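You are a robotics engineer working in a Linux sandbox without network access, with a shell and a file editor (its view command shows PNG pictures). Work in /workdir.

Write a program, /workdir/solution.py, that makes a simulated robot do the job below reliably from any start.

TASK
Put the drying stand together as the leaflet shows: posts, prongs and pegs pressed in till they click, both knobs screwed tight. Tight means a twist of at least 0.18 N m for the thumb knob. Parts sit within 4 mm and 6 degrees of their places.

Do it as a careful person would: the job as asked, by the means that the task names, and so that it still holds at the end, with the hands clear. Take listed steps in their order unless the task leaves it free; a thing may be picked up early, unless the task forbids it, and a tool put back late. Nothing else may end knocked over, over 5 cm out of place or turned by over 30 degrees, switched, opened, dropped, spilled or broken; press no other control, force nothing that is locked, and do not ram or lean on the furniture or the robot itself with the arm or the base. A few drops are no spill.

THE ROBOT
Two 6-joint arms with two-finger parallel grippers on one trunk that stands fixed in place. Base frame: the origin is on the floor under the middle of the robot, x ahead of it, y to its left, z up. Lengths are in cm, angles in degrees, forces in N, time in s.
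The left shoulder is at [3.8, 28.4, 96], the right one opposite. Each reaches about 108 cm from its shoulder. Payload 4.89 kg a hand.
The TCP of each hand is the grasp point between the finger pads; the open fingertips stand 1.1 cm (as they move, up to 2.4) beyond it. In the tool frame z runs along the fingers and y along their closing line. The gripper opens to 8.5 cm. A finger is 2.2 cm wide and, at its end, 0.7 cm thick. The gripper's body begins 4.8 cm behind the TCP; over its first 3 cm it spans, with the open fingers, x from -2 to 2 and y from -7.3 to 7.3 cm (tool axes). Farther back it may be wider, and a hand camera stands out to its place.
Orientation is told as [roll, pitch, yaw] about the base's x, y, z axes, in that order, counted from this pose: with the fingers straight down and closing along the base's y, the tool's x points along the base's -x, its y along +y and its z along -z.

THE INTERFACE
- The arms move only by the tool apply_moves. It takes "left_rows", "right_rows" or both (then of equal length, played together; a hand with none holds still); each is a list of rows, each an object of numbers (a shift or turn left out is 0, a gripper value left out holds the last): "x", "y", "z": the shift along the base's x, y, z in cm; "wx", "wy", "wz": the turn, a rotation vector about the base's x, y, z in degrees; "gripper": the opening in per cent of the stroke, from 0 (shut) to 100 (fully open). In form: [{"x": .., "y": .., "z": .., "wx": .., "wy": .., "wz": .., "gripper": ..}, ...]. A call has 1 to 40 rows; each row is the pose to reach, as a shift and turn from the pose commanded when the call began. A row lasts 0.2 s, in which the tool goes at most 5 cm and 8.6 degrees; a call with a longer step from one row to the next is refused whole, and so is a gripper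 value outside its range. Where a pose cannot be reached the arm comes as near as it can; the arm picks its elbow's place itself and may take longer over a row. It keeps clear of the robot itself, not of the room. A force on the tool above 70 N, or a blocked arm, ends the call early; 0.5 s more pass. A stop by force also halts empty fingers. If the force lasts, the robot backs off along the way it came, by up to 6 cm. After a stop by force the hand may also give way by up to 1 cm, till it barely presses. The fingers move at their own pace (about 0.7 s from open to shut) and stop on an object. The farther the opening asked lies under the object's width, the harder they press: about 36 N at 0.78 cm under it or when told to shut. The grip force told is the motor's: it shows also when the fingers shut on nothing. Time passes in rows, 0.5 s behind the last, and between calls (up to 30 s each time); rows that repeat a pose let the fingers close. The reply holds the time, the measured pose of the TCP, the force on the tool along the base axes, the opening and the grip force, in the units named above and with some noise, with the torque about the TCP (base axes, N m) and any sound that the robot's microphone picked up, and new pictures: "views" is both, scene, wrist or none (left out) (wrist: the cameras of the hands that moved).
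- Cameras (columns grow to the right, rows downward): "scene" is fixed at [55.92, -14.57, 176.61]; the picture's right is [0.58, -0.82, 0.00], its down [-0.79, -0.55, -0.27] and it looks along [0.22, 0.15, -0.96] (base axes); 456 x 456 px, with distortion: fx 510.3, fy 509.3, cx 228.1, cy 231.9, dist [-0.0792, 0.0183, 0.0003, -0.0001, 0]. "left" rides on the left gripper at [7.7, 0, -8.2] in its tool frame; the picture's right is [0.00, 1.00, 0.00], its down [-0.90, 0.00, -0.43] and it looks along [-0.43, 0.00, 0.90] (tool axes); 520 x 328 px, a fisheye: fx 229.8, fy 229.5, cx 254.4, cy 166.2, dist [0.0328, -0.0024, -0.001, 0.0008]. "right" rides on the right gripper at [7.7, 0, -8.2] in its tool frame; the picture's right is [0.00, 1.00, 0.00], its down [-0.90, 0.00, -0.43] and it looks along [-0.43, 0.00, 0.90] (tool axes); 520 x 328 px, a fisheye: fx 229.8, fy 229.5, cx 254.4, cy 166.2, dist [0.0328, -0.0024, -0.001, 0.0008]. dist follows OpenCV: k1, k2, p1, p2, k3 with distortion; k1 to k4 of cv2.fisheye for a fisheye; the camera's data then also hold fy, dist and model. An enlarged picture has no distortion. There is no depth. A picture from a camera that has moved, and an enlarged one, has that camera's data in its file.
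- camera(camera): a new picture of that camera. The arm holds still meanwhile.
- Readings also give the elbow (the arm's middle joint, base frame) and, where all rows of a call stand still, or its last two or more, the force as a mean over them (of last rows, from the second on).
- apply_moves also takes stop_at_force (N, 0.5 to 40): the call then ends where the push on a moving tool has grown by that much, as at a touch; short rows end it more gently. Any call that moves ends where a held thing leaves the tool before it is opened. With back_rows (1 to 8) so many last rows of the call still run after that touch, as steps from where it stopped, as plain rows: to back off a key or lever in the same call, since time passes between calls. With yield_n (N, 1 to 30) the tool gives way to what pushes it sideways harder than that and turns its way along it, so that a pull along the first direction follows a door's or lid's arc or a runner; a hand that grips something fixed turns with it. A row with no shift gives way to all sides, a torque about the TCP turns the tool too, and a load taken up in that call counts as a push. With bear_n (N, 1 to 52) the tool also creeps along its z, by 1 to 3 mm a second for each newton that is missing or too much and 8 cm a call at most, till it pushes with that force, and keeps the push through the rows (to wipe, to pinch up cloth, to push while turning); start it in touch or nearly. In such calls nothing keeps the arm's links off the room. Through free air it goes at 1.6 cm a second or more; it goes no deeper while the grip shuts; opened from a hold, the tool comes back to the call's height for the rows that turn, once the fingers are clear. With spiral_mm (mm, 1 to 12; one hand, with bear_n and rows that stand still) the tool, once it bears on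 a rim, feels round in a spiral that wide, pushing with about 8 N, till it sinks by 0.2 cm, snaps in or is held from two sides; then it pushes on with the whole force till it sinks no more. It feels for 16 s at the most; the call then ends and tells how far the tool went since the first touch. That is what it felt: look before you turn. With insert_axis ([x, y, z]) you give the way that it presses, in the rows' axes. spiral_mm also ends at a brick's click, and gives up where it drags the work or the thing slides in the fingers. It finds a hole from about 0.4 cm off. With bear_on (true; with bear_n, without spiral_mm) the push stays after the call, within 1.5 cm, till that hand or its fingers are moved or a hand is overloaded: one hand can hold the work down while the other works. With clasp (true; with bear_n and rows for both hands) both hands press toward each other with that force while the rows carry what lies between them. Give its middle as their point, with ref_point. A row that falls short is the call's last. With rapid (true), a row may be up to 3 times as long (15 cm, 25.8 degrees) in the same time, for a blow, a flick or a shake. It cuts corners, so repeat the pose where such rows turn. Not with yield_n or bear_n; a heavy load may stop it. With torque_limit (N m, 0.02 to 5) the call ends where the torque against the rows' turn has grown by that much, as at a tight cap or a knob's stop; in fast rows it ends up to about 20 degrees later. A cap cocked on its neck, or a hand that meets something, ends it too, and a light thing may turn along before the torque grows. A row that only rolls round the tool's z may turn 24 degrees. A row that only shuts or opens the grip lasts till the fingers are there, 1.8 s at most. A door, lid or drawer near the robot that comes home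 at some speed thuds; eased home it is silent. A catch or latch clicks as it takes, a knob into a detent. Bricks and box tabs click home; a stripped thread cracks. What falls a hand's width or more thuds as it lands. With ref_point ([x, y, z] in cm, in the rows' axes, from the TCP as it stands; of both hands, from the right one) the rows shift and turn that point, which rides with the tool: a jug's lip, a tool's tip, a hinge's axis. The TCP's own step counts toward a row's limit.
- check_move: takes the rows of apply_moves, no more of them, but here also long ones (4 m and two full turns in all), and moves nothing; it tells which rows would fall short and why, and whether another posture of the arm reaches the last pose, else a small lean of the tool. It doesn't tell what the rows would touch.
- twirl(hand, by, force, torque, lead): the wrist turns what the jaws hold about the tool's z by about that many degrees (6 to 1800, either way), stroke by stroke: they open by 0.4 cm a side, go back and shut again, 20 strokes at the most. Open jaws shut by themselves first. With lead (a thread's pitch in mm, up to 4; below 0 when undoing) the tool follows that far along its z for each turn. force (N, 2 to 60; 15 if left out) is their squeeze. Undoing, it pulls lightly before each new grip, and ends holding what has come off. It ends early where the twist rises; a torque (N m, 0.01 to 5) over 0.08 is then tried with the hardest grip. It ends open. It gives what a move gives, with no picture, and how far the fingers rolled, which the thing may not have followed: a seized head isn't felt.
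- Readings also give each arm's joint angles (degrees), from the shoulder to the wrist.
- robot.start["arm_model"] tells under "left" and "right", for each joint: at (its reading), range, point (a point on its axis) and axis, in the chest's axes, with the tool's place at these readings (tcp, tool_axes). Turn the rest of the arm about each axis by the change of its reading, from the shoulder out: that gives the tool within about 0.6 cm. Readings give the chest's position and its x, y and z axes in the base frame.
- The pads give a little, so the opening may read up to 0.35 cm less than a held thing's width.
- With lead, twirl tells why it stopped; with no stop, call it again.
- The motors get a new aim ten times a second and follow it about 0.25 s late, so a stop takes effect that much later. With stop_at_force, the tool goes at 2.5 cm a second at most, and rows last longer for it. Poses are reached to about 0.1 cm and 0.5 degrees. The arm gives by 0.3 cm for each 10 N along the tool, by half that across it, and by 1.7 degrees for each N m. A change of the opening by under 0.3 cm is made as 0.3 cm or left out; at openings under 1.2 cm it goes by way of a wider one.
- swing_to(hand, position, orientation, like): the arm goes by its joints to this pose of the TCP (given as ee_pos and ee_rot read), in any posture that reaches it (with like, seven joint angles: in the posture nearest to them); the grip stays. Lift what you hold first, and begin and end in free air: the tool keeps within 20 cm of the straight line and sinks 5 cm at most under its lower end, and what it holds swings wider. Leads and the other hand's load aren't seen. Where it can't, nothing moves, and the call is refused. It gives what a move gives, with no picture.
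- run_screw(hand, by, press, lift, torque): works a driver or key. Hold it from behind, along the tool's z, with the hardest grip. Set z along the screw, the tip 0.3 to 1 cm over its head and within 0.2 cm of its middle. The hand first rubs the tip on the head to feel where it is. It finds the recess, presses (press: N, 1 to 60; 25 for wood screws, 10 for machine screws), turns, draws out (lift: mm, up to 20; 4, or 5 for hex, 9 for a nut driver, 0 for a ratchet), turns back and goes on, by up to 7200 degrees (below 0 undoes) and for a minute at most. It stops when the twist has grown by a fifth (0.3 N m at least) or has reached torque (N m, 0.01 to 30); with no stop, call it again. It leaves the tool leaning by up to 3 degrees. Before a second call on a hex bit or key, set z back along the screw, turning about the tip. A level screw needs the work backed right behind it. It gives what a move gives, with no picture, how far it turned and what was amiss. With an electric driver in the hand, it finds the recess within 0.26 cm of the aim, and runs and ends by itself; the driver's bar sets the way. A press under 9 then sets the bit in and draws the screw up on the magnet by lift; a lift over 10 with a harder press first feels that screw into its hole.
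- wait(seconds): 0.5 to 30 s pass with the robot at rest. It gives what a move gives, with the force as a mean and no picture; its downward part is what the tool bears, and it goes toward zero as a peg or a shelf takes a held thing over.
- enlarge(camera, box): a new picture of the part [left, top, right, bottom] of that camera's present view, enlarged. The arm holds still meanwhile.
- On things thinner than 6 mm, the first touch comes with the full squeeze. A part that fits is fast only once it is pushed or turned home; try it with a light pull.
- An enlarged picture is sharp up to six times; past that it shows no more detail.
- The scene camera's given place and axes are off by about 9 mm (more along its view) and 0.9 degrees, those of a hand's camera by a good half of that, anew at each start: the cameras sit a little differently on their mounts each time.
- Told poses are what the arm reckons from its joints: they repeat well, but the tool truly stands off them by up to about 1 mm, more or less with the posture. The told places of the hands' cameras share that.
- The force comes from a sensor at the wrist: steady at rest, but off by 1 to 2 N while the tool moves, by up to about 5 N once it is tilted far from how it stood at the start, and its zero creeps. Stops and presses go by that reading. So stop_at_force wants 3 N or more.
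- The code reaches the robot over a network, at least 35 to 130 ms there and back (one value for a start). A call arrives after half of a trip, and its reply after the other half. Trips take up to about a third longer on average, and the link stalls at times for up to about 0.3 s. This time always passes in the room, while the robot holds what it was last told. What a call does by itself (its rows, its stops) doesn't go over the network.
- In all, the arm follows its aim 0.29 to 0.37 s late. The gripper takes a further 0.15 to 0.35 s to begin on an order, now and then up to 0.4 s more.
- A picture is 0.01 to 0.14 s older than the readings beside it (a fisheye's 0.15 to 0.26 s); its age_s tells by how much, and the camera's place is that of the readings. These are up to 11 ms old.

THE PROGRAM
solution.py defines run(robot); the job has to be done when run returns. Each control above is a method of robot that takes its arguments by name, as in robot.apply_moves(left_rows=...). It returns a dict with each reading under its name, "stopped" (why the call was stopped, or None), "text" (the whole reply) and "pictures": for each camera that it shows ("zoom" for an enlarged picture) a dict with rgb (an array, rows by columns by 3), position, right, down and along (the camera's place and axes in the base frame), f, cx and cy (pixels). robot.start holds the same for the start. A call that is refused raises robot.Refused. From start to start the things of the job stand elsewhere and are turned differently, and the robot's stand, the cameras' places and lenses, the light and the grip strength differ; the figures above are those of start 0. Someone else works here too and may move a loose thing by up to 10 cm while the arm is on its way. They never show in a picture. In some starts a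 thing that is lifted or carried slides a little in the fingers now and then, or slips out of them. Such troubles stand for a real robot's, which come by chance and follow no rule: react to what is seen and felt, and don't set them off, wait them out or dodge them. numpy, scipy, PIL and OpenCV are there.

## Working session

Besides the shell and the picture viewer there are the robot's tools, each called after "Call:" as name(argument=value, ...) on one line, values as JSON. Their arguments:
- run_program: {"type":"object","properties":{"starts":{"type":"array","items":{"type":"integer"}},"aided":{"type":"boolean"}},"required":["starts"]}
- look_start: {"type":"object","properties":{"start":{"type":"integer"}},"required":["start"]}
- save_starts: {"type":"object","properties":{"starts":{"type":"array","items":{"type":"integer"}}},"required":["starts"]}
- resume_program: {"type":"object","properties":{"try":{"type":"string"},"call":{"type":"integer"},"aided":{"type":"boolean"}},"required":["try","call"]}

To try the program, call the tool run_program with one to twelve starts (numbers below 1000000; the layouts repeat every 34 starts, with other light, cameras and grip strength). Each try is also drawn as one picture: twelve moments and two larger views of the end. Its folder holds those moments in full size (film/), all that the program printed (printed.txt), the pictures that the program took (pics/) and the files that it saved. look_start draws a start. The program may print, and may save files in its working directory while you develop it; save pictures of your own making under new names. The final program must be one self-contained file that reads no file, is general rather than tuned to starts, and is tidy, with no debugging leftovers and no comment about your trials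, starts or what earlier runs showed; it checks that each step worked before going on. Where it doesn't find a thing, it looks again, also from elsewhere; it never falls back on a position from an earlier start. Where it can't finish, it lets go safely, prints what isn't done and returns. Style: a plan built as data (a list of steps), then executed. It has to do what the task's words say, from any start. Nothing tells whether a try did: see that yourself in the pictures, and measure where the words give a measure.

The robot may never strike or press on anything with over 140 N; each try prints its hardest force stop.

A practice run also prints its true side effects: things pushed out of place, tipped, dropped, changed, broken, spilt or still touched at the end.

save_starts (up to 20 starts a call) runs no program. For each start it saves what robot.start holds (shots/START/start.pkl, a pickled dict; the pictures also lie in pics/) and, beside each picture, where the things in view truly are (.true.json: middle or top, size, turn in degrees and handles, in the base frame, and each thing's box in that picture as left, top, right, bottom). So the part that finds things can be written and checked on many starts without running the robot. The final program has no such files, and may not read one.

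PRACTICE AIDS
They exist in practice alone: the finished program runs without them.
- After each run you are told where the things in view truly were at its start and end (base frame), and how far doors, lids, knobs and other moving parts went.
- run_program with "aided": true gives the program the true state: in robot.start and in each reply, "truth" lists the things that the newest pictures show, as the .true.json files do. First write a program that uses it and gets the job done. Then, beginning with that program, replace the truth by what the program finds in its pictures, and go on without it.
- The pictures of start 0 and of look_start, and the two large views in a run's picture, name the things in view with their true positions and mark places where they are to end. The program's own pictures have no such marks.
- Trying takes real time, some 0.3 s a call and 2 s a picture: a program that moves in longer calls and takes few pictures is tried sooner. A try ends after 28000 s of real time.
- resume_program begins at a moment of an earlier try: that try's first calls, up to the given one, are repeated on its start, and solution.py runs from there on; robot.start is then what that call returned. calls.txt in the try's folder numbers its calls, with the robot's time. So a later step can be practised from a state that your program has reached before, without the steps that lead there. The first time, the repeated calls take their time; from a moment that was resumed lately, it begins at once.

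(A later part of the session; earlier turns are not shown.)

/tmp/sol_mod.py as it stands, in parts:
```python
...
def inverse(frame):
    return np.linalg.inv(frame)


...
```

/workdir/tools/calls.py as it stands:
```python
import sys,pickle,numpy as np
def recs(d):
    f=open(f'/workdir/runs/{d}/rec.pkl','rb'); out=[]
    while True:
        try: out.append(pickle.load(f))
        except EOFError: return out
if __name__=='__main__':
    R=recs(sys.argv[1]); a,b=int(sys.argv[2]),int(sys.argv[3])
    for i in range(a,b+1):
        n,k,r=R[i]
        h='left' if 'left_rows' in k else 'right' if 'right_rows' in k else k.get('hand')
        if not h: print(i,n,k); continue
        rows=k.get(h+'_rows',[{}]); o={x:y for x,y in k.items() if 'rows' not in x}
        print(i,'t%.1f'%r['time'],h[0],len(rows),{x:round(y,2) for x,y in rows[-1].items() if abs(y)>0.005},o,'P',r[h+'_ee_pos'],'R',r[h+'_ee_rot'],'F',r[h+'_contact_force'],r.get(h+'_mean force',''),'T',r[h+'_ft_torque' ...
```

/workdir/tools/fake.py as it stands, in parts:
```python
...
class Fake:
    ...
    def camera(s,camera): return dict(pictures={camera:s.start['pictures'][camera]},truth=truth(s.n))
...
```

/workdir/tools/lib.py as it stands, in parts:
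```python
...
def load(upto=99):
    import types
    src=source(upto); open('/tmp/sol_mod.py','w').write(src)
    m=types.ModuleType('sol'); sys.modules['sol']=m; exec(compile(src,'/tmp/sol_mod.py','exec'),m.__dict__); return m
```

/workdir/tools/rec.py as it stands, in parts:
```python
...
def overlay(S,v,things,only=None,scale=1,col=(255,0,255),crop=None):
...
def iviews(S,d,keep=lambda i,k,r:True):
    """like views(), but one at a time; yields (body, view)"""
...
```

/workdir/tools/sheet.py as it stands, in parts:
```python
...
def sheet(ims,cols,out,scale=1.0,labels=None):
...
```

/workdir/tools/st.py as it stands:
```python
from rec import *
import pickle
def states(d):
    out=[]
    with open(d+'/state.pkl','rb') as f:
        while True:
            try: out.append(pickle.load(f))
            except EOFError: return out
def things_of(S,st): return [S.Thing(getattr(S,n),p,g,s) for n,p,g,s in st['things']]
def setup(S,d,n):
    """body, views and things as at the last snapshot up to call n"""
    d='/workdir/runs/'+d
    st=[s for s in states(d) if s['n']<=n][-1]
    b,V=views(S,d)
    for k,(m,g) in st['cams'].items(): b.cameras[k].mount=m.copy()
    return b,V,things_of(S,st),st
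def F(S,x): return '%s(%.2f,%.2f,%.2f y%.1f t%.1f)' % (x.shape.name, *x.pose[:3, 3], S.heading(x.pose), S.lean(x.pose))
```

Call:
run_program(starts=[147,152,155,158,159,146,139,141,144,145,148,153], aided=true)

```text
start 147: the program ran to its end; ended at 1386 s after 634 calls; force stops 0; side effects: none; picture: runs/025_start147/film.png
truly, at the start (base frame, cm): drying stand base middle [81.4, 15.9, 76.1], turned -93.0 degrees; cloth rail middle [76.2, -21.5, 76.4], turned -90.0 degrees; chopstick holder middle [81.3, -11.5, 79.2], turned 180.0 degrees; wooden post middle [87.7, -9.0, 84.3], turned -90.0 degrees; thumb knob middle [80.7, -18.2, 75.8], turned 175.0 degrees; wooden post middle [87.7, -14.0, 84.3], turned -90.0 degrees; thumb knob middle [69.1, -23.4, 75.0], turned -44.0 degrees; bottle prong middle [87.7, -19.0, 82.6], turned 180.0 degrees; bottle prong middle [87.7, -24.0, 82.6], turned 180.0 degrees; glass peg middle [87.7, -29.0, 79.8], turned 180.0 degrees; glass peg middle [87.7, -34.0, 79.8], turned 180.0 degrees
truly, at the end (base frame, cm): drying stand base middle [81.5, 15.9, 76.1], turned -93.0 degrees; cloth rail middle [86.1, 15.7, 92.4], turned -93.0 degrees; chopstick holder middle [77.8, 2.9, 81.8], turned -177.0 degrees; wooden post middle [86.8, 27.7, 84.3], turned -93.0 degrees; thumb knob middle [86.8, 27.7, 94.0], turned -137.0 degrees; wooden post middle [85.5, 3.7, 84.3], turned 177.0 degrees; thumb knob middle [85.5, 3.7, 94.0], turned 30.0 degrees; bottle prong middle [79.3, 29.9, 83.4], turned 16.0 degrees; bottle prong middle [78.9, 23.1, 83.4], turned -143.0 degrees; glass peg middle [78.6, 16.3, 80.6], turned -133.0 degrees; glass peg middle [78.2, 9.5, 80.6], turned -153.0 degrees
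The drying stand is put together.
['915:stopped in row 22 (left hand): the held thing left', '1181:stopped in row 8 (left hand): the held thing left ', '1269:the holder is not where it was', '1311:the holder is not where it was'] wall 2474 cpu 96

start 152: the program ran to its end; ended at 1066 s after 487 calls; force stops 0; side effects: none; picture: runs/025_start152/film.png
truly, at the start (base frame, cm): drying stand base middle [79.1, 24.9, 76.1], turned -87.0 degrees; cloth rail middle [76.2, -11.5, 76.4], turned -90.0 degrees; chopstick holder middle [81.3, -1.5, 79.2], turned 180.0 degrees; wooden post middle [87.7, 1.0, 84.3], turned -90.0 degrees; thumb knob middle [70.0, -8.6, 75.0], turned 105.0 degrees; wooden post middle [87.7, -4.0, 84.3], turned -90.0 degrees; thumb knob middle [68.8, -18.9, 75.0], turned 52.0 degrees; bottle prong middle [87.7, -9.0, 82.6], turned 180.0 degrees; bottle prong middle [87.7, -14.0, 82.6], turned 180.0 degrees; glass peg middle [87.7, -19.0, 79.8], turned 180.0 degrees; glass peg middle [87.7, -24.0, 79.8], turned 180.0 degrees; parts board middle [82.5, -11.5, 75.3], turned -90.0 degrees; yellow t-shirt middle [98.5, -40.8, 77.2], its own corners (two of the hem, then the upper outer ends) [[97.9, -32.9, 74.1], [98.8, -40.2, 74.1], [88.6, -45.7, 74.1], [106.1, -35.4, 74.1]], the middle of its top edge [96.1, -49.2, 74.5], 20% lying open
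truly, at the end (base frame, cm): drying stand base middle [79.3, 25.0, 76.1], turned -87.0 degrees; cloth rail middle [83.9, 25.1, 92.4], turned -87.0 degrees; chopstick holder middle [76.9, 11.8, 81.8], turned -180.0 degrees; wooden post middle [84.4, 13.2, 84.3], turned 3.0 degrees; thumb knob middle [84.4, 13.2, 94.0], turned -85.0 degrees; wooden post middle [83.3, 37.2, 84.3], turned -87.0 degrees; thumb knob middle [83.3, 37.2, 94.0], turned -127.0 degrees; bottle prong middle [75.6, 38.7, 83.4], turned -148.0 degrees; bottle prong middle [75.9, 31.9, 83.4], turned -148.0 degrees; glass peg middle [76.5, 18.3, 80.7], turned -158.0 degrees; glass peg middle [76.3, 25.1, 80.6], turned -168.0 degrees
The drying stand is put together.
[] wall 2019 cpu 59

start 155: the program ran to its end; ended at 1030 s after 473 calls; force stops 0; side effects: none; picture: runs/025_start155/film.png
truly, at the start (base frame, cm): drying stand base middle [77.2, 30.3, 76.1], turned -80.0 degrees; cloth rail middle [76.2, -6.5, 76.4], turned -90.0 degrees; chopstick holder middle [81.3, 3.5, 79.2], turned 180.0 degrees; wooden post middle [87.7, 6.0, 84.3], turned -90.0 degrees; thumb knob middle [68.9, -14.5, 75.0], turned 154.0 degrees; wooden post middle [87.7, 1.0, 84.3], turned -90.0 degrees; thumb knob middle [81.6, -20.2, 75.8], turned 101.0 degrees; bottle prong middle [87.7, -4.0, 82.6], turned 180.0 degrees; bottle prong middle [87.7, -9.0, 82.6], turned 180.0 degrees; glass peg middle [87.7, -14.0, 79.8], turned 180.0 degrees; glass peg middle [87.7, -19.0, 79.8], turned 180.0 degrees; parts board middle [82.5, -6.5, 75.3], turned -90.0 degrees
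truly, at the end (base frame, cm): drying stand base middle [77.3, 30.4, 76.1], turned -80.0 degrees; cloth rail middle [81.9, 31.1, 92.4], turned 100.0 degrees; chopstick holder middle [76.8, 16.9, 81.8], turned -170.0 degrees; wooden post middle [84.0, 19.4, 84.3], turned 10.0 degrees; thumb knob middle [84.0, 19.4, 94.0], turned -26.0 degrees; wooden post middle [79.7, 43.0, 84.3], turned -80.0 degrees; thumb knob middle [79.7, 43.0, 94.0], turned -62.0 degrees; bottle prong middle [71.9, 43.4, 83.4], turned -149.0 degrees; bottle prong middle [73.1, 36.7, 83.4], turned -149.0 degrees; glass peg middle [75.6, 23.3, 80.6], turned -159.0 degrees; glass peg middle [74.3, 30.0, 80.6], turned -149.0 degrees
The drying stand is put together.
[] wall 1922 cpu 60

start 158: the program ran to its end; ended at 1307 s after 590 calls; force stops 0; side effects: none; picture: runs/025_start158/film.png
truly, at the start (base frame, cm): drying stand base middle [80.8, 7.4, 76.1], turned -2.0 degrees; cloth rail middle [72.0, -32.3, 75.2], turned -111.0 degrees; chopstick holder middle [76.7, -6.9, 79.2], turned 16.0 degrees; wooden post middle [87.7, -9.0, 84.3], turned -90.0 degrees; thumb knob middle [82.1, -23.2, 75.8], turned -87.0 degrees; wooden post middle [87.7, -14.0, 84.3], turned -90.0 degrees; thumb knob middle [83.3, -35.9, 75.8], turned 115.0 degrees; bottle prong middle [87.7, -19.0, 82.6], turned 180.0 degrees; bottle prong middle [87.7, -24.0, 82.6], turned -180.0 degrees; glass peg middle [87.7, -29.0, 79.8], turned -180.0 degrees; glass peg middle [87.7, -34.0, 79.8], turned -180.0 degrees
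truly, at the end (base frame, cm): drying stand base middle [80.8, 7.5, 76.1], turned -2.0 degrees; cloth rail middle [81.0, 12.1, 92.4], turned 178.0 degrees; chopstick holder middle [93.9, 4.1, 81.8], turned 30.0 degrees; wooden post middle [93.0, 11.6, 84.3], turned -92.0 degrees; thumb knob middle [93.0, 11.6, 94.0], turned -26.0 degrees; wooden post middle [69.0, 12.6, 84.3], turned -92.0 degrees; thumb knob middle [69.0, 12.6, 94.0], turned -68.0 degrees; bottle prong middle [73.7, 4.8, 83.4], turned -162.0 degrees; bottle prong middle [66.9, 5.0, 83.4], turned -172.0 degrees; glass peg middle [80.5, 4.5, 80.6], turned -122.0 degrees; glass peg middle [87.3, 4.2, 80.6], turned -152.0 degrees
The drying stand is put together.
['257:stopped in row 11 (right hand): the held thing lef'] wall 2234 cpu 59

start 159: the program ran to its end; ended at 1768 s after 682 calls; force stops 0; side effects: none; picture: runs/025_start159/film.png
truly, at the start (base frame, cm): drying stand base middle [81.0, 23.4, 76.1], turned -85.0 degrees; cloth rail middle [70.0, -9.9, 75.0], turned 103.0 degrees; chopstick holder middle [81.3, -1.5, 79.2], turned 180.0 degrees; wooden post middle [87.7, 1.0, 84.3], turned -90.0 degrees; thumb knob middle [79.9, -13.1, 75.8], turned -15.0 degrees; wooden post middle [87.7, -4.0, 84.3], turned -90.0 degrees; thumb knob middle [71.4, -27.8, 75.0], turned 6.0 degrees; bottle prong middle [87.7, -9.0, 82.6], turned 180.0 degrees; bottle prong middle [87.7, -14.0, 82.6], turned 180.0 degrees; glass peg middle [87.7, -19.0, 79.8], turned 180.0 degrees; glass peg middle [87.7, -24.0, 79.8], turned 180.0 degrees
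truly, at the end (base frame, cm): drying stand base middle [80.9, 23.4, 76.1], turned -85.0 degrees; cloth rail middle [85.6, 23.7, 92.4], turned 95.0 degrees; chopstick holder middle [81.6, -1.3, 79.2], turned 180.0 degrees; wooden post middle [86.5, 11.8, 84.3], turned 5.0 degrees; thumb knob middle [86.5, 11.8, 94.0], turned 76.0 degrees; wooden post middle [84.5, 35.7, 84.3], turned -85.0 degrees; thumb knob middle [71.4, -27.8, 75.0], turned 6.0 degrees; bottle prong middle [90.1, -7.9, 82.7], turned 172.0 degrees; bottle prong middle [86.3, -15.1, 82.6], turned 178.0 degrees; glass peg middle [87.8, -18.9, 79.8], turned 179.0 degrees; glass peg middle [87.8, -23.9, 79.8], turned 179.0 degrees
Not done: knob 2, prong 1, prong 2, peg 1, peg 2, holder (the knob is nowhere to be seen).
['958:no way to take the knob to its place', '1122:no way to take the knob to its place', '1348:the knob is nowhere to be seen', '1759:the knob is nowhere to be seen'] wall 2827 cpu 489

start 146: the program ran to its end; ended at 1386 s after 669 calls; force stops 0; side effects: none; picture: runs/025_start146/film.png
truly, at the start (base frame, cm): drying stand base middle [87.8, 14.2, 76.1], turned -90.0 degrees; cloth rail middle [75.1, -21.7, 75.0], turned 102.0 degrees; chopstick holder middle [86.3, -11.5, 79.2], turned 180.0 degrees; wooden post middle [92.7, -9.0, 84.3], turned -90.0 degrees; thumb knob middle [83.1, -20.9, 75.8], turned -107.0 degrees; wooden post middle [92.7, -14.0, 84.3], turned -90.0 degrees; thumb knob middle [84.0, -34.6, 75.8], turned -91.0 degrees; bottle prong middle [92.7, -19.0, 82.6], turned 180.0 degrees; bottle prong middle [92.7, -24.0, 82.6], turned 180.0 degrees; glass peg middle [92.7, -29.0, 79.8], turned 180.0 degrees; glass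 peg middle [92.7, -34.0, 79.8], turned 180.0 degrees; parts board middle [87.5, -21.5, 75.3], turned -90.0 degrees
truly, at the end (base frame, cm): drying stand base middle [87.7, 14.1, 76.1], turned -91.0 degrees; cloth rail middle [92.3, 14.1, 92.4], turned 89.0 degrees; chopstick holder middle [84.6, 1.0, 81.8], turned -177.0 degrees; wooden post middle [92.5, 26.0, 84.3], turned -91.0 degrees; thumb knob middle [92.1, 2.1, 94.0], turned -72.0 degrees; wooden post middle [92.1, 2.1, 84.3], turned 179.0 degrees; thumb knob middle [92.5, 26.0, 94.0], turned 3.0 degrees; bottle prong middle [84.9, 21.2, 83.4], turned -151.0 degrees; bottle prong middle [85.0, 28.0, 83.4], turned -151.0 degrees; glass peg middle [84.7, 14.4, 80.6], turned -131.0 degrees; glass peg middle [84.6, 7.6, 80.7], turned -161.0 degrees
The drying stand is put together.
['316:the hand has not got round the rail'] wall 2369 cpu 71

start 139: the program ran to its end; ended at 477 s after 234 calls; force stops 0; side effects: none; picture: runs/025_start139/film.png
truly, at the start (base frame, cm): drying stand base middle [81.3, 27.8, 76.1], turned -91.0 degrees; cloth rail middle [76.2, -6.5, 76.4], turned -90.0 degrees; chopstick holder middle [81.3, 3.5, 79.2], turned 180.0 degrees; wooden post middle [87.7, 6.0, 84.3], turned -90.0 degrees; thumb knob middle [65.3, -5.2, 75.0], turned -4.0 degrees; wooden post middle [87.7, 1.0, 84.3], turned -90.0 degrees; thumb knob middle [69.2, -10.8, 75.0], turned 60.0 degrees; bottle prong middle [87.7, -4.0, 82.6], turned 180.0 degrees; bottle prong middle [87.7, -9.0, 82.6], turned 180.0 degrees; glass peg middle [87.7, -14.0, 79.8], turned 180.0 degrees; glass peg middle [87.7, -19.0, 79.8], turned 180.0 degrees; parts board middle [82.5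, -6.5, 75.3], turned -90.0 degrees
truly, at the end (base frame, cm): drying stand base middle [81.3, 27.8, 76.1], turned -91.0 degrees; cloth rail middle [97.7, 24.3, 74.6], turned 81.0 degrees; chopstick holder middle [81.3, 3.5, 79.2], turned 180.0 degrees; wooden post middle [85.7, 15.7, 84.3], turned 0.0 degrees; thumb knob middle [65.3, -5.2, 75.0], turned -4.0 degrees; wooden post middle [86.1, 39.7, 84.3], turned -91.0 degrees; thumb knob middle [69.2, -10.8, 75.0], turned 60.0 degrees; bottle prong middle [87.7, -4.0, 82.6], turned 180.0 degrees; bottle prong middle [87.7, -9.0, 82.6], turned 180.0 degrees; glass peg middle [87.7, -14.0, 79.8], turned 180.0 degrees; glass peg middle [87.7, -19.0, 79.8], turned 180.0 degrees
Not done: rail, knob 1, knob 2, prong 1, prong 2, peg 1, peg 2, holder (no way to take the rail to its place).
['266:the part has slipped out of the fingers', '297:no way to take the rail to its place', '325:no way to take the rail to its place', '354:no way to take the rail to its place', '383:no way to take the rail to its place', '412:no way to take the rail to its place', '441:no way to take the rail to its place', '470:no way to take the rail to its place'] wall 790 cpu 62

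start 141: the program ran to its end; ended at 1237 s after 582 calls; force stops 0; side effects: none; picture: runs/025_start141/film.png
truly, at the start (base frame, cm): drying stand base middle [80.5, 26.5, 76.1], turned -173.0 degrees; cloth rail middle [76.2, -11.5, 76.4], turned -90.0 degrees; chopstick holder middle [81.3, -1.5, 79.2], turned 180.0 degrees; wooden post middle [87.7, 1.0, 84.3], turned -90.0 degrees; thumb knob middle [69.3, -20.9, 75.0], turned 28.0 degrees; wooden post middle [87.7, -4.0, 84.3], turned -90.0 degrees; thumb knob middle [68.5, -8.7, 75.0], turned 163.0 degrees; bottle prong middle [87.7, -9.0, 82.6], turned 180.0 degrees; bottle prong middle [87.7, -14.0, 82.6], turned 180.0 degrees; glass peg middle [87.7, -19.0, 79.8], turned 180.0 degrees; glass peg middle [87.7, -24.0, 79.8], turned 180.0 degrees; parts board middle [82.5, -11.5, 75.3], turned -90.0 degrees; yellow t-shirt middle [98.5, -40.8, 77.2], its own corners (two of the hem, then the upper outer ends) [[97.9, -32.9, 74.1], [98.8, -40.2, 74.1], [88.6, -45.7, 74.1], [106.1, -35.4, 74.1]], the middle of its top edge [96.1, -49.2, 74.5], 20% lying open
truly, at the end (base frame, cm): drying stand base middle [80.2, 26.1, 76.1], turned -175.0 degrees; cloth rail middle [80.5, 21.5, 92.4], turned 5.0 degrees; chopstick holder middle [66.8, 28.0, 81.8], turned 156.0 degrees; wooden post middle [92.6, 22.6, 84.3], turned -85.0 degrees; thumb knob middle [92.6, 22.6, 94.0], turned 104.0 degrees; wooden post middle [68.7, 20.4, 84.3], turned -175.0 degrees; thumb knob middle [68.7, 20.4, 94.0], turned -38.0 degrees; bottle prong middle [93.7, 30.4, 83.4], turned -175.0 degrees; bottle prong middle [86.9, 29.8, 83.4], turned -155.0 degrees; glass peg middle [80.1, 29.1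, 80.6], turned -165.0 degrees; glass peg middle [73.3, 28.5, 80.6], turned -155.0 degrees
The drying stand is put together.
['1210:the holder has caught on one side'] wall 2273 cpu 62

start 144: the program ran to its end; ended at 1125 s after 521 calls; force stops 0; side effects: none; picture: runs/025_start144/film.png
truly, at the start (base frame, cm): drying stand base middle [83.2, 25.5, 76.1], turned -91.0 degrees; cloth rail middle [75.3, -23.3, 76.1], turned -93.0 degrees; chopstick holder middle [82.4, -2.5, 79.2], turned 79.0 degrees; wooden post middle [87.7, 1.0, 84.3], turned -90.0 degrees; thumb knob middle [83.3, -13.5, 75.8], turned -65.0 degrees; wooden post middle [87.7, -4.0, 84.3], turned -90.0 degrees; thumb knob middle [81.7, -23.5, 75.8], turned 180.0 degrees; bottle prong middle [87.7, -9.0, 82.6], turned 180.0 degrees; bottle prong middle [87.7, -14.0, 82.6], turned 180.0 degrees; glass peg middle [87.7, -19.0, 79.8], turned 180.0 degrees; glass peg middle [87.7, -24.0, 79.8], turned 180.0 degrees
truly, at the end (base frame, cm): drying stand base middle [83.3, 25.5, 76.1], turned -91.0 degrees; cloth rail middle [88.0, 25.4, 92.4], turned -91.0 degrees; chopstick holder middle [80.1, 12.4, 81.8], turned 92.0 degrees; wooden post middle [87.7, 13.4, 84.3], turned -1.0 degrees; thumb knob middle [88.1, 37.4, 94.0], turned 19.0 degrees; wooden post middle [88.1, 37.4, 84.3], turned -91.0 degrees; thumb knob middle [87.7, 13.4, 94.0], turned -97.0 degrees; bottle prong middle [80.5, 39.3, 83.4], turned -151.0 degrees; bottle prong middle [80.4, 32.5, 83.4], turned -151.0 degrees; glass peg middle [80.2, 18.9, 80.6], turned -161.0 degrees; glass peg middle [80.3, 25.7, 80.7], turned -150.0 degrees
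The drying stand is put together.
[] wall 1995 cpu 59

start 145: the program ran to its end; ended at 1079 s after 476 calls; force stops 0; side effects: none; picture: runs/025_start145/film.png
truly, at the start (base frame, cm): drying stand base middle [77.1, 26.5, 76.1], turned -82.0 degrees; cloth rail middle [70.8, -15.4, 75.1], turned 103.0 degrees; chopstick holder middle [81.3, -1.5, 79.2], turned 180.0 degrees; wooden post middle [87.7, 1.0, 84.3], turned -90.0 degrees; thumb knob middle [79.6, -14.4, 75.8], turned -17.0 degrees; wooden post middle [87.7, -4.0, 84.3], turned -90.0 degrees; thumb knob middle [82.5, -8.0, 75.8], turned 98.0 degrees; bottle prong middle [87.7, -9.0, 82.6], turned 180.0 degrees; bottle prong middle [87.7, -14.0, 82.6], turned 180.0 degrees; glass peg middle [87.7, -19.0, 79.8], turned 180.0 degrees; glass peg middle [87.7, -24.0, 79.8], turned 180.0 degrees; parts board middle [82.5, -11.5, 75.3], turned -90.0 degrees; yellow t-shirt middle [98.5, -40.8, 77.2], its own corners (two of the hem, then the upper outer ends) [[97.9, -32.9, 74.1], [98.8, -40.2, 74.1], [88.6, -45.7, 74.1], [106.1, -35.4, 74.1]], the middle of its top edge [96.1, -49.2, 74.5], 20% lying open
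truly, at the end (base frame, cm): drying stand base middle [77.3, 26.4, 76.1], turned -83.0 degrees; cloth rail middle [81.9, 26.9, 92.4], turned 98.0 degrees; chopstick holder middle [76.0, 13.0, 81.8], turned -172.0 degrees; wooden post middle [83.4, 15.1, 84.3], turned 8.0 degrees; thumb knob middle [83.4, 15.1, 94.0], turned 112.0 degrees; wooden post middle [80.3, 38.9, 84.3], turned -82.0 degrees; thumb knob middle [80.3, 38.9, 94.0], turned 41.0 degrees; bottle prong middle [72.5, 39.7, 83.4], turned -152.0 degrees; bottle prong middle [73.4, 33.0, 83.4], turned -143.0 degrees; glass peg middle [75.2, 19.5, 80.6], turned -153.0 degrees; glass peg middle [74.3, 26.2, 80.6], turned -162.0 degrees
The drying stand is put together.
[] wall 1924 cpu 59

start 148: the program ran to its end; ended at 1137 s after 508 calls; force stops 0; side effects: none; picture: runs/025_start148/film.png
truly, at the start (base frame, cm): drying stand base middle [81.9, 29.6, 76.1], turned -98.0 degrees; cloth rail middle [67.2, -10.1, 74.6], turned 88.0 degrees; chopstick holder middle [81.3, 3.5, 79.2], turned -180.0 degrees; wooden post middle [87.7, 6.0, 84.3], turned -90.0 degrees; thumb knob middle [72.1, -19.7, 75.0], turned -7.0 degrees; wooden post middle [87.7, 1.0, 84.3], turned -90.0 degrees; thumb knob middle [83.7, -21.5, 75.8], turned -75.0 degrees; bottle prong middle [87.7, -4.0, 82.6], turned 180.0 degrees; bottle prong middle [87.7, -9.0, 82.6], turned -180.0 degrees; glass peg middle [87.7, -14.0, 79.8], turned -180.0 degrees; glass peg middle [87.7, -19.0, 79.8], turned -180.0 degrees
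truly, at the end (base frame, cm): drying stand base middle [82.0, 29.5, 76.1], turned -98.0 degrees; cloth rail middle [86.6, 28.8, 92.4], turned -98.0 degrees; chopstick holder middle [77.2, 16.9, 81.8], turned -163.0 degrees; wooden post middle [84.9, 17.0, 84.3], turned -8.0 degrees; thumb knob middle [84.9, 17.0, 94.0], turned 93.0 degrees; wooden post middle [88.2, 40.8, 84.3], turned -98.0 degrees; thumb knob middle [88.2, 40.8, 94.0], turned 12.0 degrees; bottle prong middle [80.9, 43.6, 83.4], turned -148.0 degrees; bottle prong middle [80.0, 36.9, 83.4], turned -158.0 degrees; glass peg middle [79.0, 30.1, 80.7], turned -148.0 degrees; glass peg middle [78.1, 23.4, 80.6], turned -158.0 degrees
The drying stand is put together.
[] wall 2036 cpu 105

start 153: the program ran to its end; ended at 1350 s after 607 calls; force stops 0; side effects: none; picture: runs/025_start153/film.png
truly, at the start (base frame, cm): drying stand base middle [76.3, 37.7, 76.1], turned 105.0 degrees; cloth rail middle [70.7, -13.7, 74.6], turned -83.0 degrees; chopstick holder middle [80.3, 9.7, 79.2], turned -163.0 degrees; wooden post middle [87.7, 11.0, 84.3], turned -90.0 degrees; thumb knob middle [77.5, -15.5, 75.8], turned -18.0 degrees; wooden post middle [87.7, 6.0, 84.3], turned -90.0 degrees; thumb knob middle [82.8, -17.6, 75.6], turned 119.0 degrees; bottle prong middle [87.7, 1.0, 82.6], turned 180.0 degrees; bottle prong middle [87.7, -4.0, 82.6], turned 180.0 degrees; glass peg middle [87.7, -9.0, 79.8], turned 180.0 degrees; glass peg middle [87.7, -14.0, 79.8], turned 180.0 degrees; parts board middle [82.5, -1.5, 75.3], turned -90.0 degrees
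truly, at the end (base frame, cm): drying stand base middle [76.3, 37.7, 76.1], turned 105.0 degrees; cloth rail middle [71.9, 36.5, 92.4], turned -75.0 degrees; chopstick holder middle [75.8, 51.3, 81.8], turned 117.0 degrees; wooden post middle [74.9, 24.9, 84.3], turned -75.0 degrees; thumb knob middle [74.9, 24.9, 94.0], turned 151.0 degrees; wooden post middle [68.8, 48.1, 84.3], turned 15.0 degrees; thumb knob middle [68.8, 48.1, 94.0], turned -76.0 degrees; bottle prong middle [82.8, 25.1, 83.4], turned 109.0 degrees; bottle prong middle [81.0, 31.7, 83.4], turned -145.0 degrees; glass peg middle [79.3, 38.3, 80.7], turned 100.0 degrees; glass peg middle [77.5, 44.8, 80.7], turned -25.0 degrees
The drying stand is put together.
['305:the post does not go in'] wall 2322 cpu 70
```

```bash
cd /workdir; grep -v "more\|stroke\|plan .* None\|tighten" runs/025_start159/log.txt | awk '/== knob 1/{p=1} p' | cut -c1-175 | head -48; grep "found knob" runs/025_start159/log.txt | head -2 | cut -c1-150; echo; grep -v "more\|stroke\|plan .* None\|tighten" runs/025_start139/log.txt | awk '/== rail/{p=1} p' | cut -c1-200 | head -20
```

```text
257 t638 == knob 1
257 t638  plan knob [left 3.32 tilt 12.00 [-0.28 0.00 2.90]] 0.4s
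263 t651   reach left knob(79.83,-13.10,74.80 y-29.8 t0.0) T[79.9, -13.1, 75.8] z74.8 y-15 t0 q [0.74 0.52] sweep 0.00
266 t656   load a [0.71 0.75] dfoot [-0.02 -0.00 0.03] rot [-0.01 -0.05 -0.01] knob(79.81,-13.14,77.94 y-29.9 t0.3) T[79.9, -13.2, 79.0] z77.9 y-15 t0 gap 3.00
269 t661   load a [0.75 0.76] dfoot [-0.30 -0.02 0.07] rot [-0.01 -0.19 -0.00] knob(86.52,12.19,95.97 y74.7 t0.2) T[86.5, 12.0, 97.1] z96.0 y90 t0 gap 3.00
270 t663   lined q [0.87 0.86] base(80.92,23.47,74.00 y-85.0 t0.0) sweep 200 turn [0.21 0.03 0.29]
273 t668   down 4.00 -> 0.72 lat [0.04 0.05] F [0.39 0.81 0.83]
276 t673   down 4.00 -> 0.80 lat [-0.02 -0.03] F [-0.61 0.21 -0.17]
281 t681   fast True
287 t695  plan knob [left 2.63 tilt 12.00 [-0.28 0.00 2.90]] 0.3s
293 t703   reach left knob(86.54,11.82,93.75 y65.0 t0.0) T[86.5, 11.8, 94.7] z93.7 y0 t0 q [0.84 0.96] sweep 190
395 t958   sits knob(86.49,11.85,93.06 y-84.8 t0.5) 0.78 T[86.5, 11.8, 94.0] z93.0 y76 t0 base(80.85,23.51,74.00 y-85.2 t0.0) T[80.9, 23.4, 76.1] z74.0 y-85 t0
395 t958 == knob 2
395 t958 TROUBLE no way to take the knob to its place
395 t958 == knob 2
397 t964  review [base board post post peg peg leaflet rail holder knob prong prong]
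403 t974   sits None 0.03 None base(80.84,23.52,74.00 y-85.2 t0.0) T[80.9, 23.4, 76.1] z74.0 y-85 t0
409 t989  measure knob(88.15,-6.99,78.96 y33.4 t90.0) -> [0.44 knob(87.84,-8.38,78.07 y-7.4 t90.0)]
415 t1002  measure knob(87.75,1.09,78.97 y33.5 t90.0) -> [0.37 knob(86.68,1.36,78.03 y160.5 t99.5)]
422 t1020  measure knob(71.36,-27.11,74.79 y-0.0 t0.0) -> [0.39 knob(71.21,-27.63,74.00 y-9.8 t0.0)]
428 t1041  measure knob(72.14,-27.55,76.21 y-125.3 t90.0) -> [0.27 knob(70.50,-26.77,75.46 y36.6 t90.0)]
431 t1048  review [base board post post peg peg leaflet rail holder knob prong prong]
437 t1062  measure knob(84.96,-0.77,78.96 y44.5 t90.0) -> [0.24 knob(87.96,-2.42,78.07 y-35.1 t90.0)]
443 t1074  measure knob(87.81,-6.83,78.94 y33.2 t90.0) -> [0.32 knob(87.28,-8.09,78.07 y32.8 t90.0)]
443 t1074  measure knob(88.11,-8.47,77.51 y0.0 t0.0) -> [0.46 knob(87.64,-8.18,77.79 y-6.8 t91.8)]
454 t1122  measure knob(78.78,10.65,78.95 y-47.4 t90.0) -> [0.47 knob(79.66,12.71,78.56 y-11.2 t116.2)]
454 t1122  measure knob(78.49,10.70,77.48 y0.0 t0.0) -> [0.46 knob(78.41,7.29,77.90 y171.0 t79.9)]
454 t1122 found knob(79.66,12.71,78.56 y-11.2 t116.2) T[86.5, 11.8, 94.0] z93.0 y76 t0 q 0.47 1
454 t1122 TROUBLE no way to take the knob to its place
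454 t1122 == knob 2
457 t1135  review [base board post post peg peg leaflet rail holder knob prong prong]
463 t1145   sits None 0.03 None base(80.78,23.53,74.00 y-85.3 t0.0) T[80.9, 23.4, 76.1] z74.0 y-85 t0
469 t1159  measure knob(88.22,-7.06,78.96 y33.4 t90.0) -> [0.43 knob(87.93,-8.25,78.56 y-22.5 t101.4)]
475 t1172  measure knob(87.72,1.09,78.97 y33.6 t90.0) -> [0.31 knob(86.62,1.36,78.07 y156.7 t90.0)]
482 t1190  measure knob(71.36,-27.15,74.74 y-0.0 t0.0) -> [0.33 knob(71.20,-27.68,74.00 y2.5 t0.0)]
485 t1206  review [base board post post peg peg leaflet rail holder knob prong prong]
491 t1221  measure knob(87.91,-6.90,78.94 y33.1 t90.0) -> [0.21 knob(88.54,-10.13,78.61 y-8.8 t180.0)]
497 t1235  measure knob(87.73,1.10,78.97 y33.5 t90.0) -> [0.22 knob(84.71,3.36,78.07 y60.5 t90.0)]
503 t1249  measure knob(71.35,-27.15,74.74 y-0.0 t0.0) -> [0.41 knob(71.21,-27.68,74.00 y-1.6 t0.0)]
514 t1298  measure knob(78.62,15.41,78.89 y-147.7 t90.0) -> [0.41 knob(79.78,13.90,78.96 y-18.6 t90.0)]
526 t1348  measure knob(80.02,9.57,79.03 y156.5 t90.0) -> [0.36 knob(80.91,10.95,78.96 y103.9 t90.0)]
526 t1348  measure knob(80.58,9.95,77.55 y-0.0 t0.0) -> [0.35 knob(81.01,9.68,79.23 y-18.6 t148.3)]
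526 t1348 found knob(71.21,-27.68,74.00 y-1.6 t0.0) T[71.4, -27.8, 75.0] z74.0 y6 t0 q 0.41 1
526 t1348 TROUBLE the knob is nowhere to be seen
526 t1348 == knob 2
529 t1359  review [post post rail knob]
546 t1390 found base(80.86,23.54,74.00 y-85.3 t0.0) T[80.9, 23.4, 76.1] z74.0 y-85 t0 q 0.57 1
546 t1390   scene [0.22 -0.20 0.43 0.17 0.60 0.62] [0.70]
107 t290 found knob(79.89,-12.98,74.80 y10.2 t0.0) T[79.9, -13.1, 75.8] z74.8 y-15 t0 q 0.45 1
165 t460 found knob(92.67,-21.03,75.46 y-60.8 t90.0) T[79.9, -13.1, 75.8] z74.8 y-15 t0 q 0.47 1

103 t223 == rail
103 t223  plan rail [left 0.88 tilt 0.00 [-5.00 0.00 2.12]] 0.0s
109 t235   reach left rail(76.11,-6.69,75.80 y89.9 t0.0) T[76.2, -6.5, 76.4] z75.8 y-90 t0 q [0.68 0.81] sweep 0.00
110 t237   grip 31.60 2.21
112 t240   load a [0.25 0.78 0.79] dfoot [0.03 -0.06 1.16] rot [-0.00 0.31 0.09] rail(76.05,-6.71,77.81 y89.6 t0.4) T[76.1, -6.6, 78.4] z77.8 y-90 t0 gap 2.21
115 t248   load a [0.72 0.72 0.72] dfoot [-0.11 0.08 -0.02] rot [0.01 -0.16 0.04] rail(85.79,27.54,95.36 y-90.7 t0.1) T[85.8, 27.6, 95.9] z95.1 y89 t1 gap 2.21
118 t252 !! None stopped in row 3 (left hand): the held thing left the tool; the commanded pose is now the measured one
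122 t258   lined q [0.63 0.63] base(81.24,27.58,74.00 y-91.0 t0.0) sweep 0.00 turn [-0.36 0.10 0.27]
125 t266 TROUBLE the part has slipped out of the fingers
125 t266 == rail
129 t273  review [base board post post prong prong peg peg leaflet holder knob knob]
136 t285   sits None 0.14 None base(81.28,27.55,74.00 y-90.7 t0.0) T[81.3, 27.8, 76.1] z74.0 y-91 t0
142 t297  measure rail(97.27,23.85,74.81 y80.6 t0.2) -> [0.71 rail(97.59,24.16,74.00 y80.8 t0.0)]
142 t297 found rail(97.59,24.16,74.00 y80.8 t0.0) T[97.7, 24.3, 74.6] z74.0 y81 t180 q 0.71 1
142 t297 TROUBLE no way to take the rail to its place
142 t297 == rail
145 t304  review [base board post post prong prong peg peg leaflet holder knob knob]
151 t314   sits None 0.14 None base(81.28,27.57,74.00 y-90.8 t0.0) T[81.3, 27.8, 76.1] z74.0 y-91 t0
157 t326  measure rail(97.27,23.85,74.81 y80.6 t0.2) -> [0.71 rail(97.60,24.15,74.00 y80.8 t0.0)]
157 t326 found rail(97.60,24.15,74.00 y80.8 t0.0) T[97.7, 24.3, 74.6] z74.0 y81 t180 q 0.71 1
```

```bash
cd /workdir; python tools/calls.py 025_start139 110 125 | grep -v camera | cut -c1-250; cd tools; cat > t58.py <<'EOF'
# t58.py RUN:call ... raw pictures (streamed), with the state before the call overlaid
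from st import *
S=load(); ims=[]; lab=[]
for a in sys.argv[1:]:
    run,n=a.split(':'); n=int(n); d=sorted(glob.glob('/workdir/runs/*_start'+run))[-1]; ST=states(d)
    for b,v in iviews(S,d,lambda i,k,r:i>=n):
        if v.index>=n: break
    st=[s for s in ST if s['n']<=n][-1]
    if not st['things']: st=[s for s in ST if s['things']][0]
    T=things_of(S,st)
    for k,(m,g) in st['cams'].items(): b.cameras[k].mount=m.copy()
    for h,i in st['held'].items():
        if T[i].grip is not None: T[i].pose=v.tools[h]@S.inverse(T[i].grip)
    ims.append(overlay(S,v,T,None,1.0)); lab.append('%s %d %s'%(run,v.index,np.round(v.camera.grey,2)))
sheet(ims,3 if len(ims)>4 else 2,'/workdir/pics/sheet.png',1,lab)
EOF
python t58.py 159:418 159:420 159:422 159:397 139:112 139:129
```

```text
110 t236.7 l 2 {} {} P [76.11, -11.7, 77.95] R [0.1, -0.1, 89.7] F [0.3, 0.1, 1.0] [0.12, 0.28, 0.89] T [-0.01, 0.02, 0.01] g 2.21  
111 t239.5 l 11 {'z': 3.2} {'stop_at_force': 15} P [76.09, -11.7, 81.09] R [0.1, -0.1, 89.7] F [-0.2, 0.3, -1.0]  T [-0.04, -0.03, 0.01] g 2.21  
113 t248.2 l 37 {'x': 9.73, 'y': 44.27, 'z': 17.57, 'wy': 0.48, 'wz': -180.53} {} P [85.86, 32.61, 98.65] R [0.1, 0.2, -90.6] F [-0.2, 0.7, -0.3]  T [-0.06, -0.04, 0.02] g 2.21  
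116 t250.1 l 3 {'x': 0.19, 'y': 0.02, 'z': 0.26, 'wx': -0.43, 'wy': 0.66, 'wz': -1.68} {} P [86.04, 32.6, 98.92] R [-0.7, 0.1, -92.3] F [-0.5, 0.3, -0.3]  T [0.0, -0.07, 0.01] g 2.21  
117 t251.3 l 3 {'x': -0.16, 'y': -0.02, 'z': -0.27, 'wx': 0.37, 'wy': -0.57, 'wz': 1.45} {} P [85.85, 32.58, 98.6] R [0.0, 0.4, -91.1] F [0.0, 0.8, -0.3] [0.06, 0.63, -0.31] T [-0.08, -0.02, 0.01] g 2.21  
118 t252.5 l 3 {'x': -0.13, 'y': 0.08, 'z': 0.18, 'wx': -1.37, 'wy': -0.03, 'wz': 1.42} {} P [85.77, 32.65, 98.83] R [0.0, -1.0, -89.4] F [-0.1, 0.9, 0.0]  T [-0.09, -0.02, 0.0] g 0.0  stopped in row 3 (left hand): the held thing left the tool; 
119 t253.8 l 3 {'x': 0.1, 'y': -0.06, 'z': -0.19, 'wx': 1.04, 'wy': 0.03, 'wz': -1.08} {} P [85.83, 32.58, 98.63] R [-0.1, -0.3, -90.4] F [0.1, 0.4, 0.6] [-0.05, 0.41, 0.42] T [-0.04, 0.0, 0.02] g 0.0  
120 t255.0 l 3 {'x': 0.11, 'y': -0.09, 'z': 0.44, 'wx': 1.56, 'wy': -0.41, 'wz': -1.53} {} P [85.93, 32.5, 99.07] R [0.3, 1.6, -92.1] F [0.0, 0.7, 0.3]  T [-0.09, 0.0, 0.0] g 0.0  
121 t256.3 l 3 {'x': -0.08, 'y': 0.07, 'z': -0.4, 'wx': -1.12, 'wy': 0.3, 'wz': 1.1} {} P [85.84, 32.55, 98.73] R [0.1, 0.5, -91.1] F [-0.4, 0.2, 0.4] [-0.39, 0.38, 0.49] T [-0.01, -0.06, 0.02] g 0.0  
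122 t257.6 l 3 {} {} P [85.84, 32.55, 98.73] R [0.1, 0.5, -91.1] F [-0.3, 0.5, 0.7] [-0.28, 0.45, 0.61] T [-0.05, -0.04, 0.01] g 0.0  
123 t259.2 l 5 {'x': 0.11, 'y': 0.01, 'z': -0.73} {'stop_at_force': 8.0} P [86.0, 32.62, 97.95] R [0.1, 0.5, -91.1] F [-0.1, 0.6, 0.5]  T [-0.06, -0.01, 0.01] g 0.0  
124 t260.7 l 4 {'x': -0.05, 'y': -0.06, 'z': -0.45} {'stop_at_force': 8.0} P [85.93, 32.51, 97.49] R [0.1, 0.6, -91.1] F [-0.3, 0.6, 0.9]  T [-0.06, -0.04, 0.02] g 0.0  
125 t266.1 l 24 {'z': -2.67} {'stop_at_force': 4.0} P [85.92, 32.55, 94.82] R [0.1, 0.5, -91.1] F [0.1, 0.9, 0.4]  T [-0.1, 0.03, 0.01] g 0.0  
```

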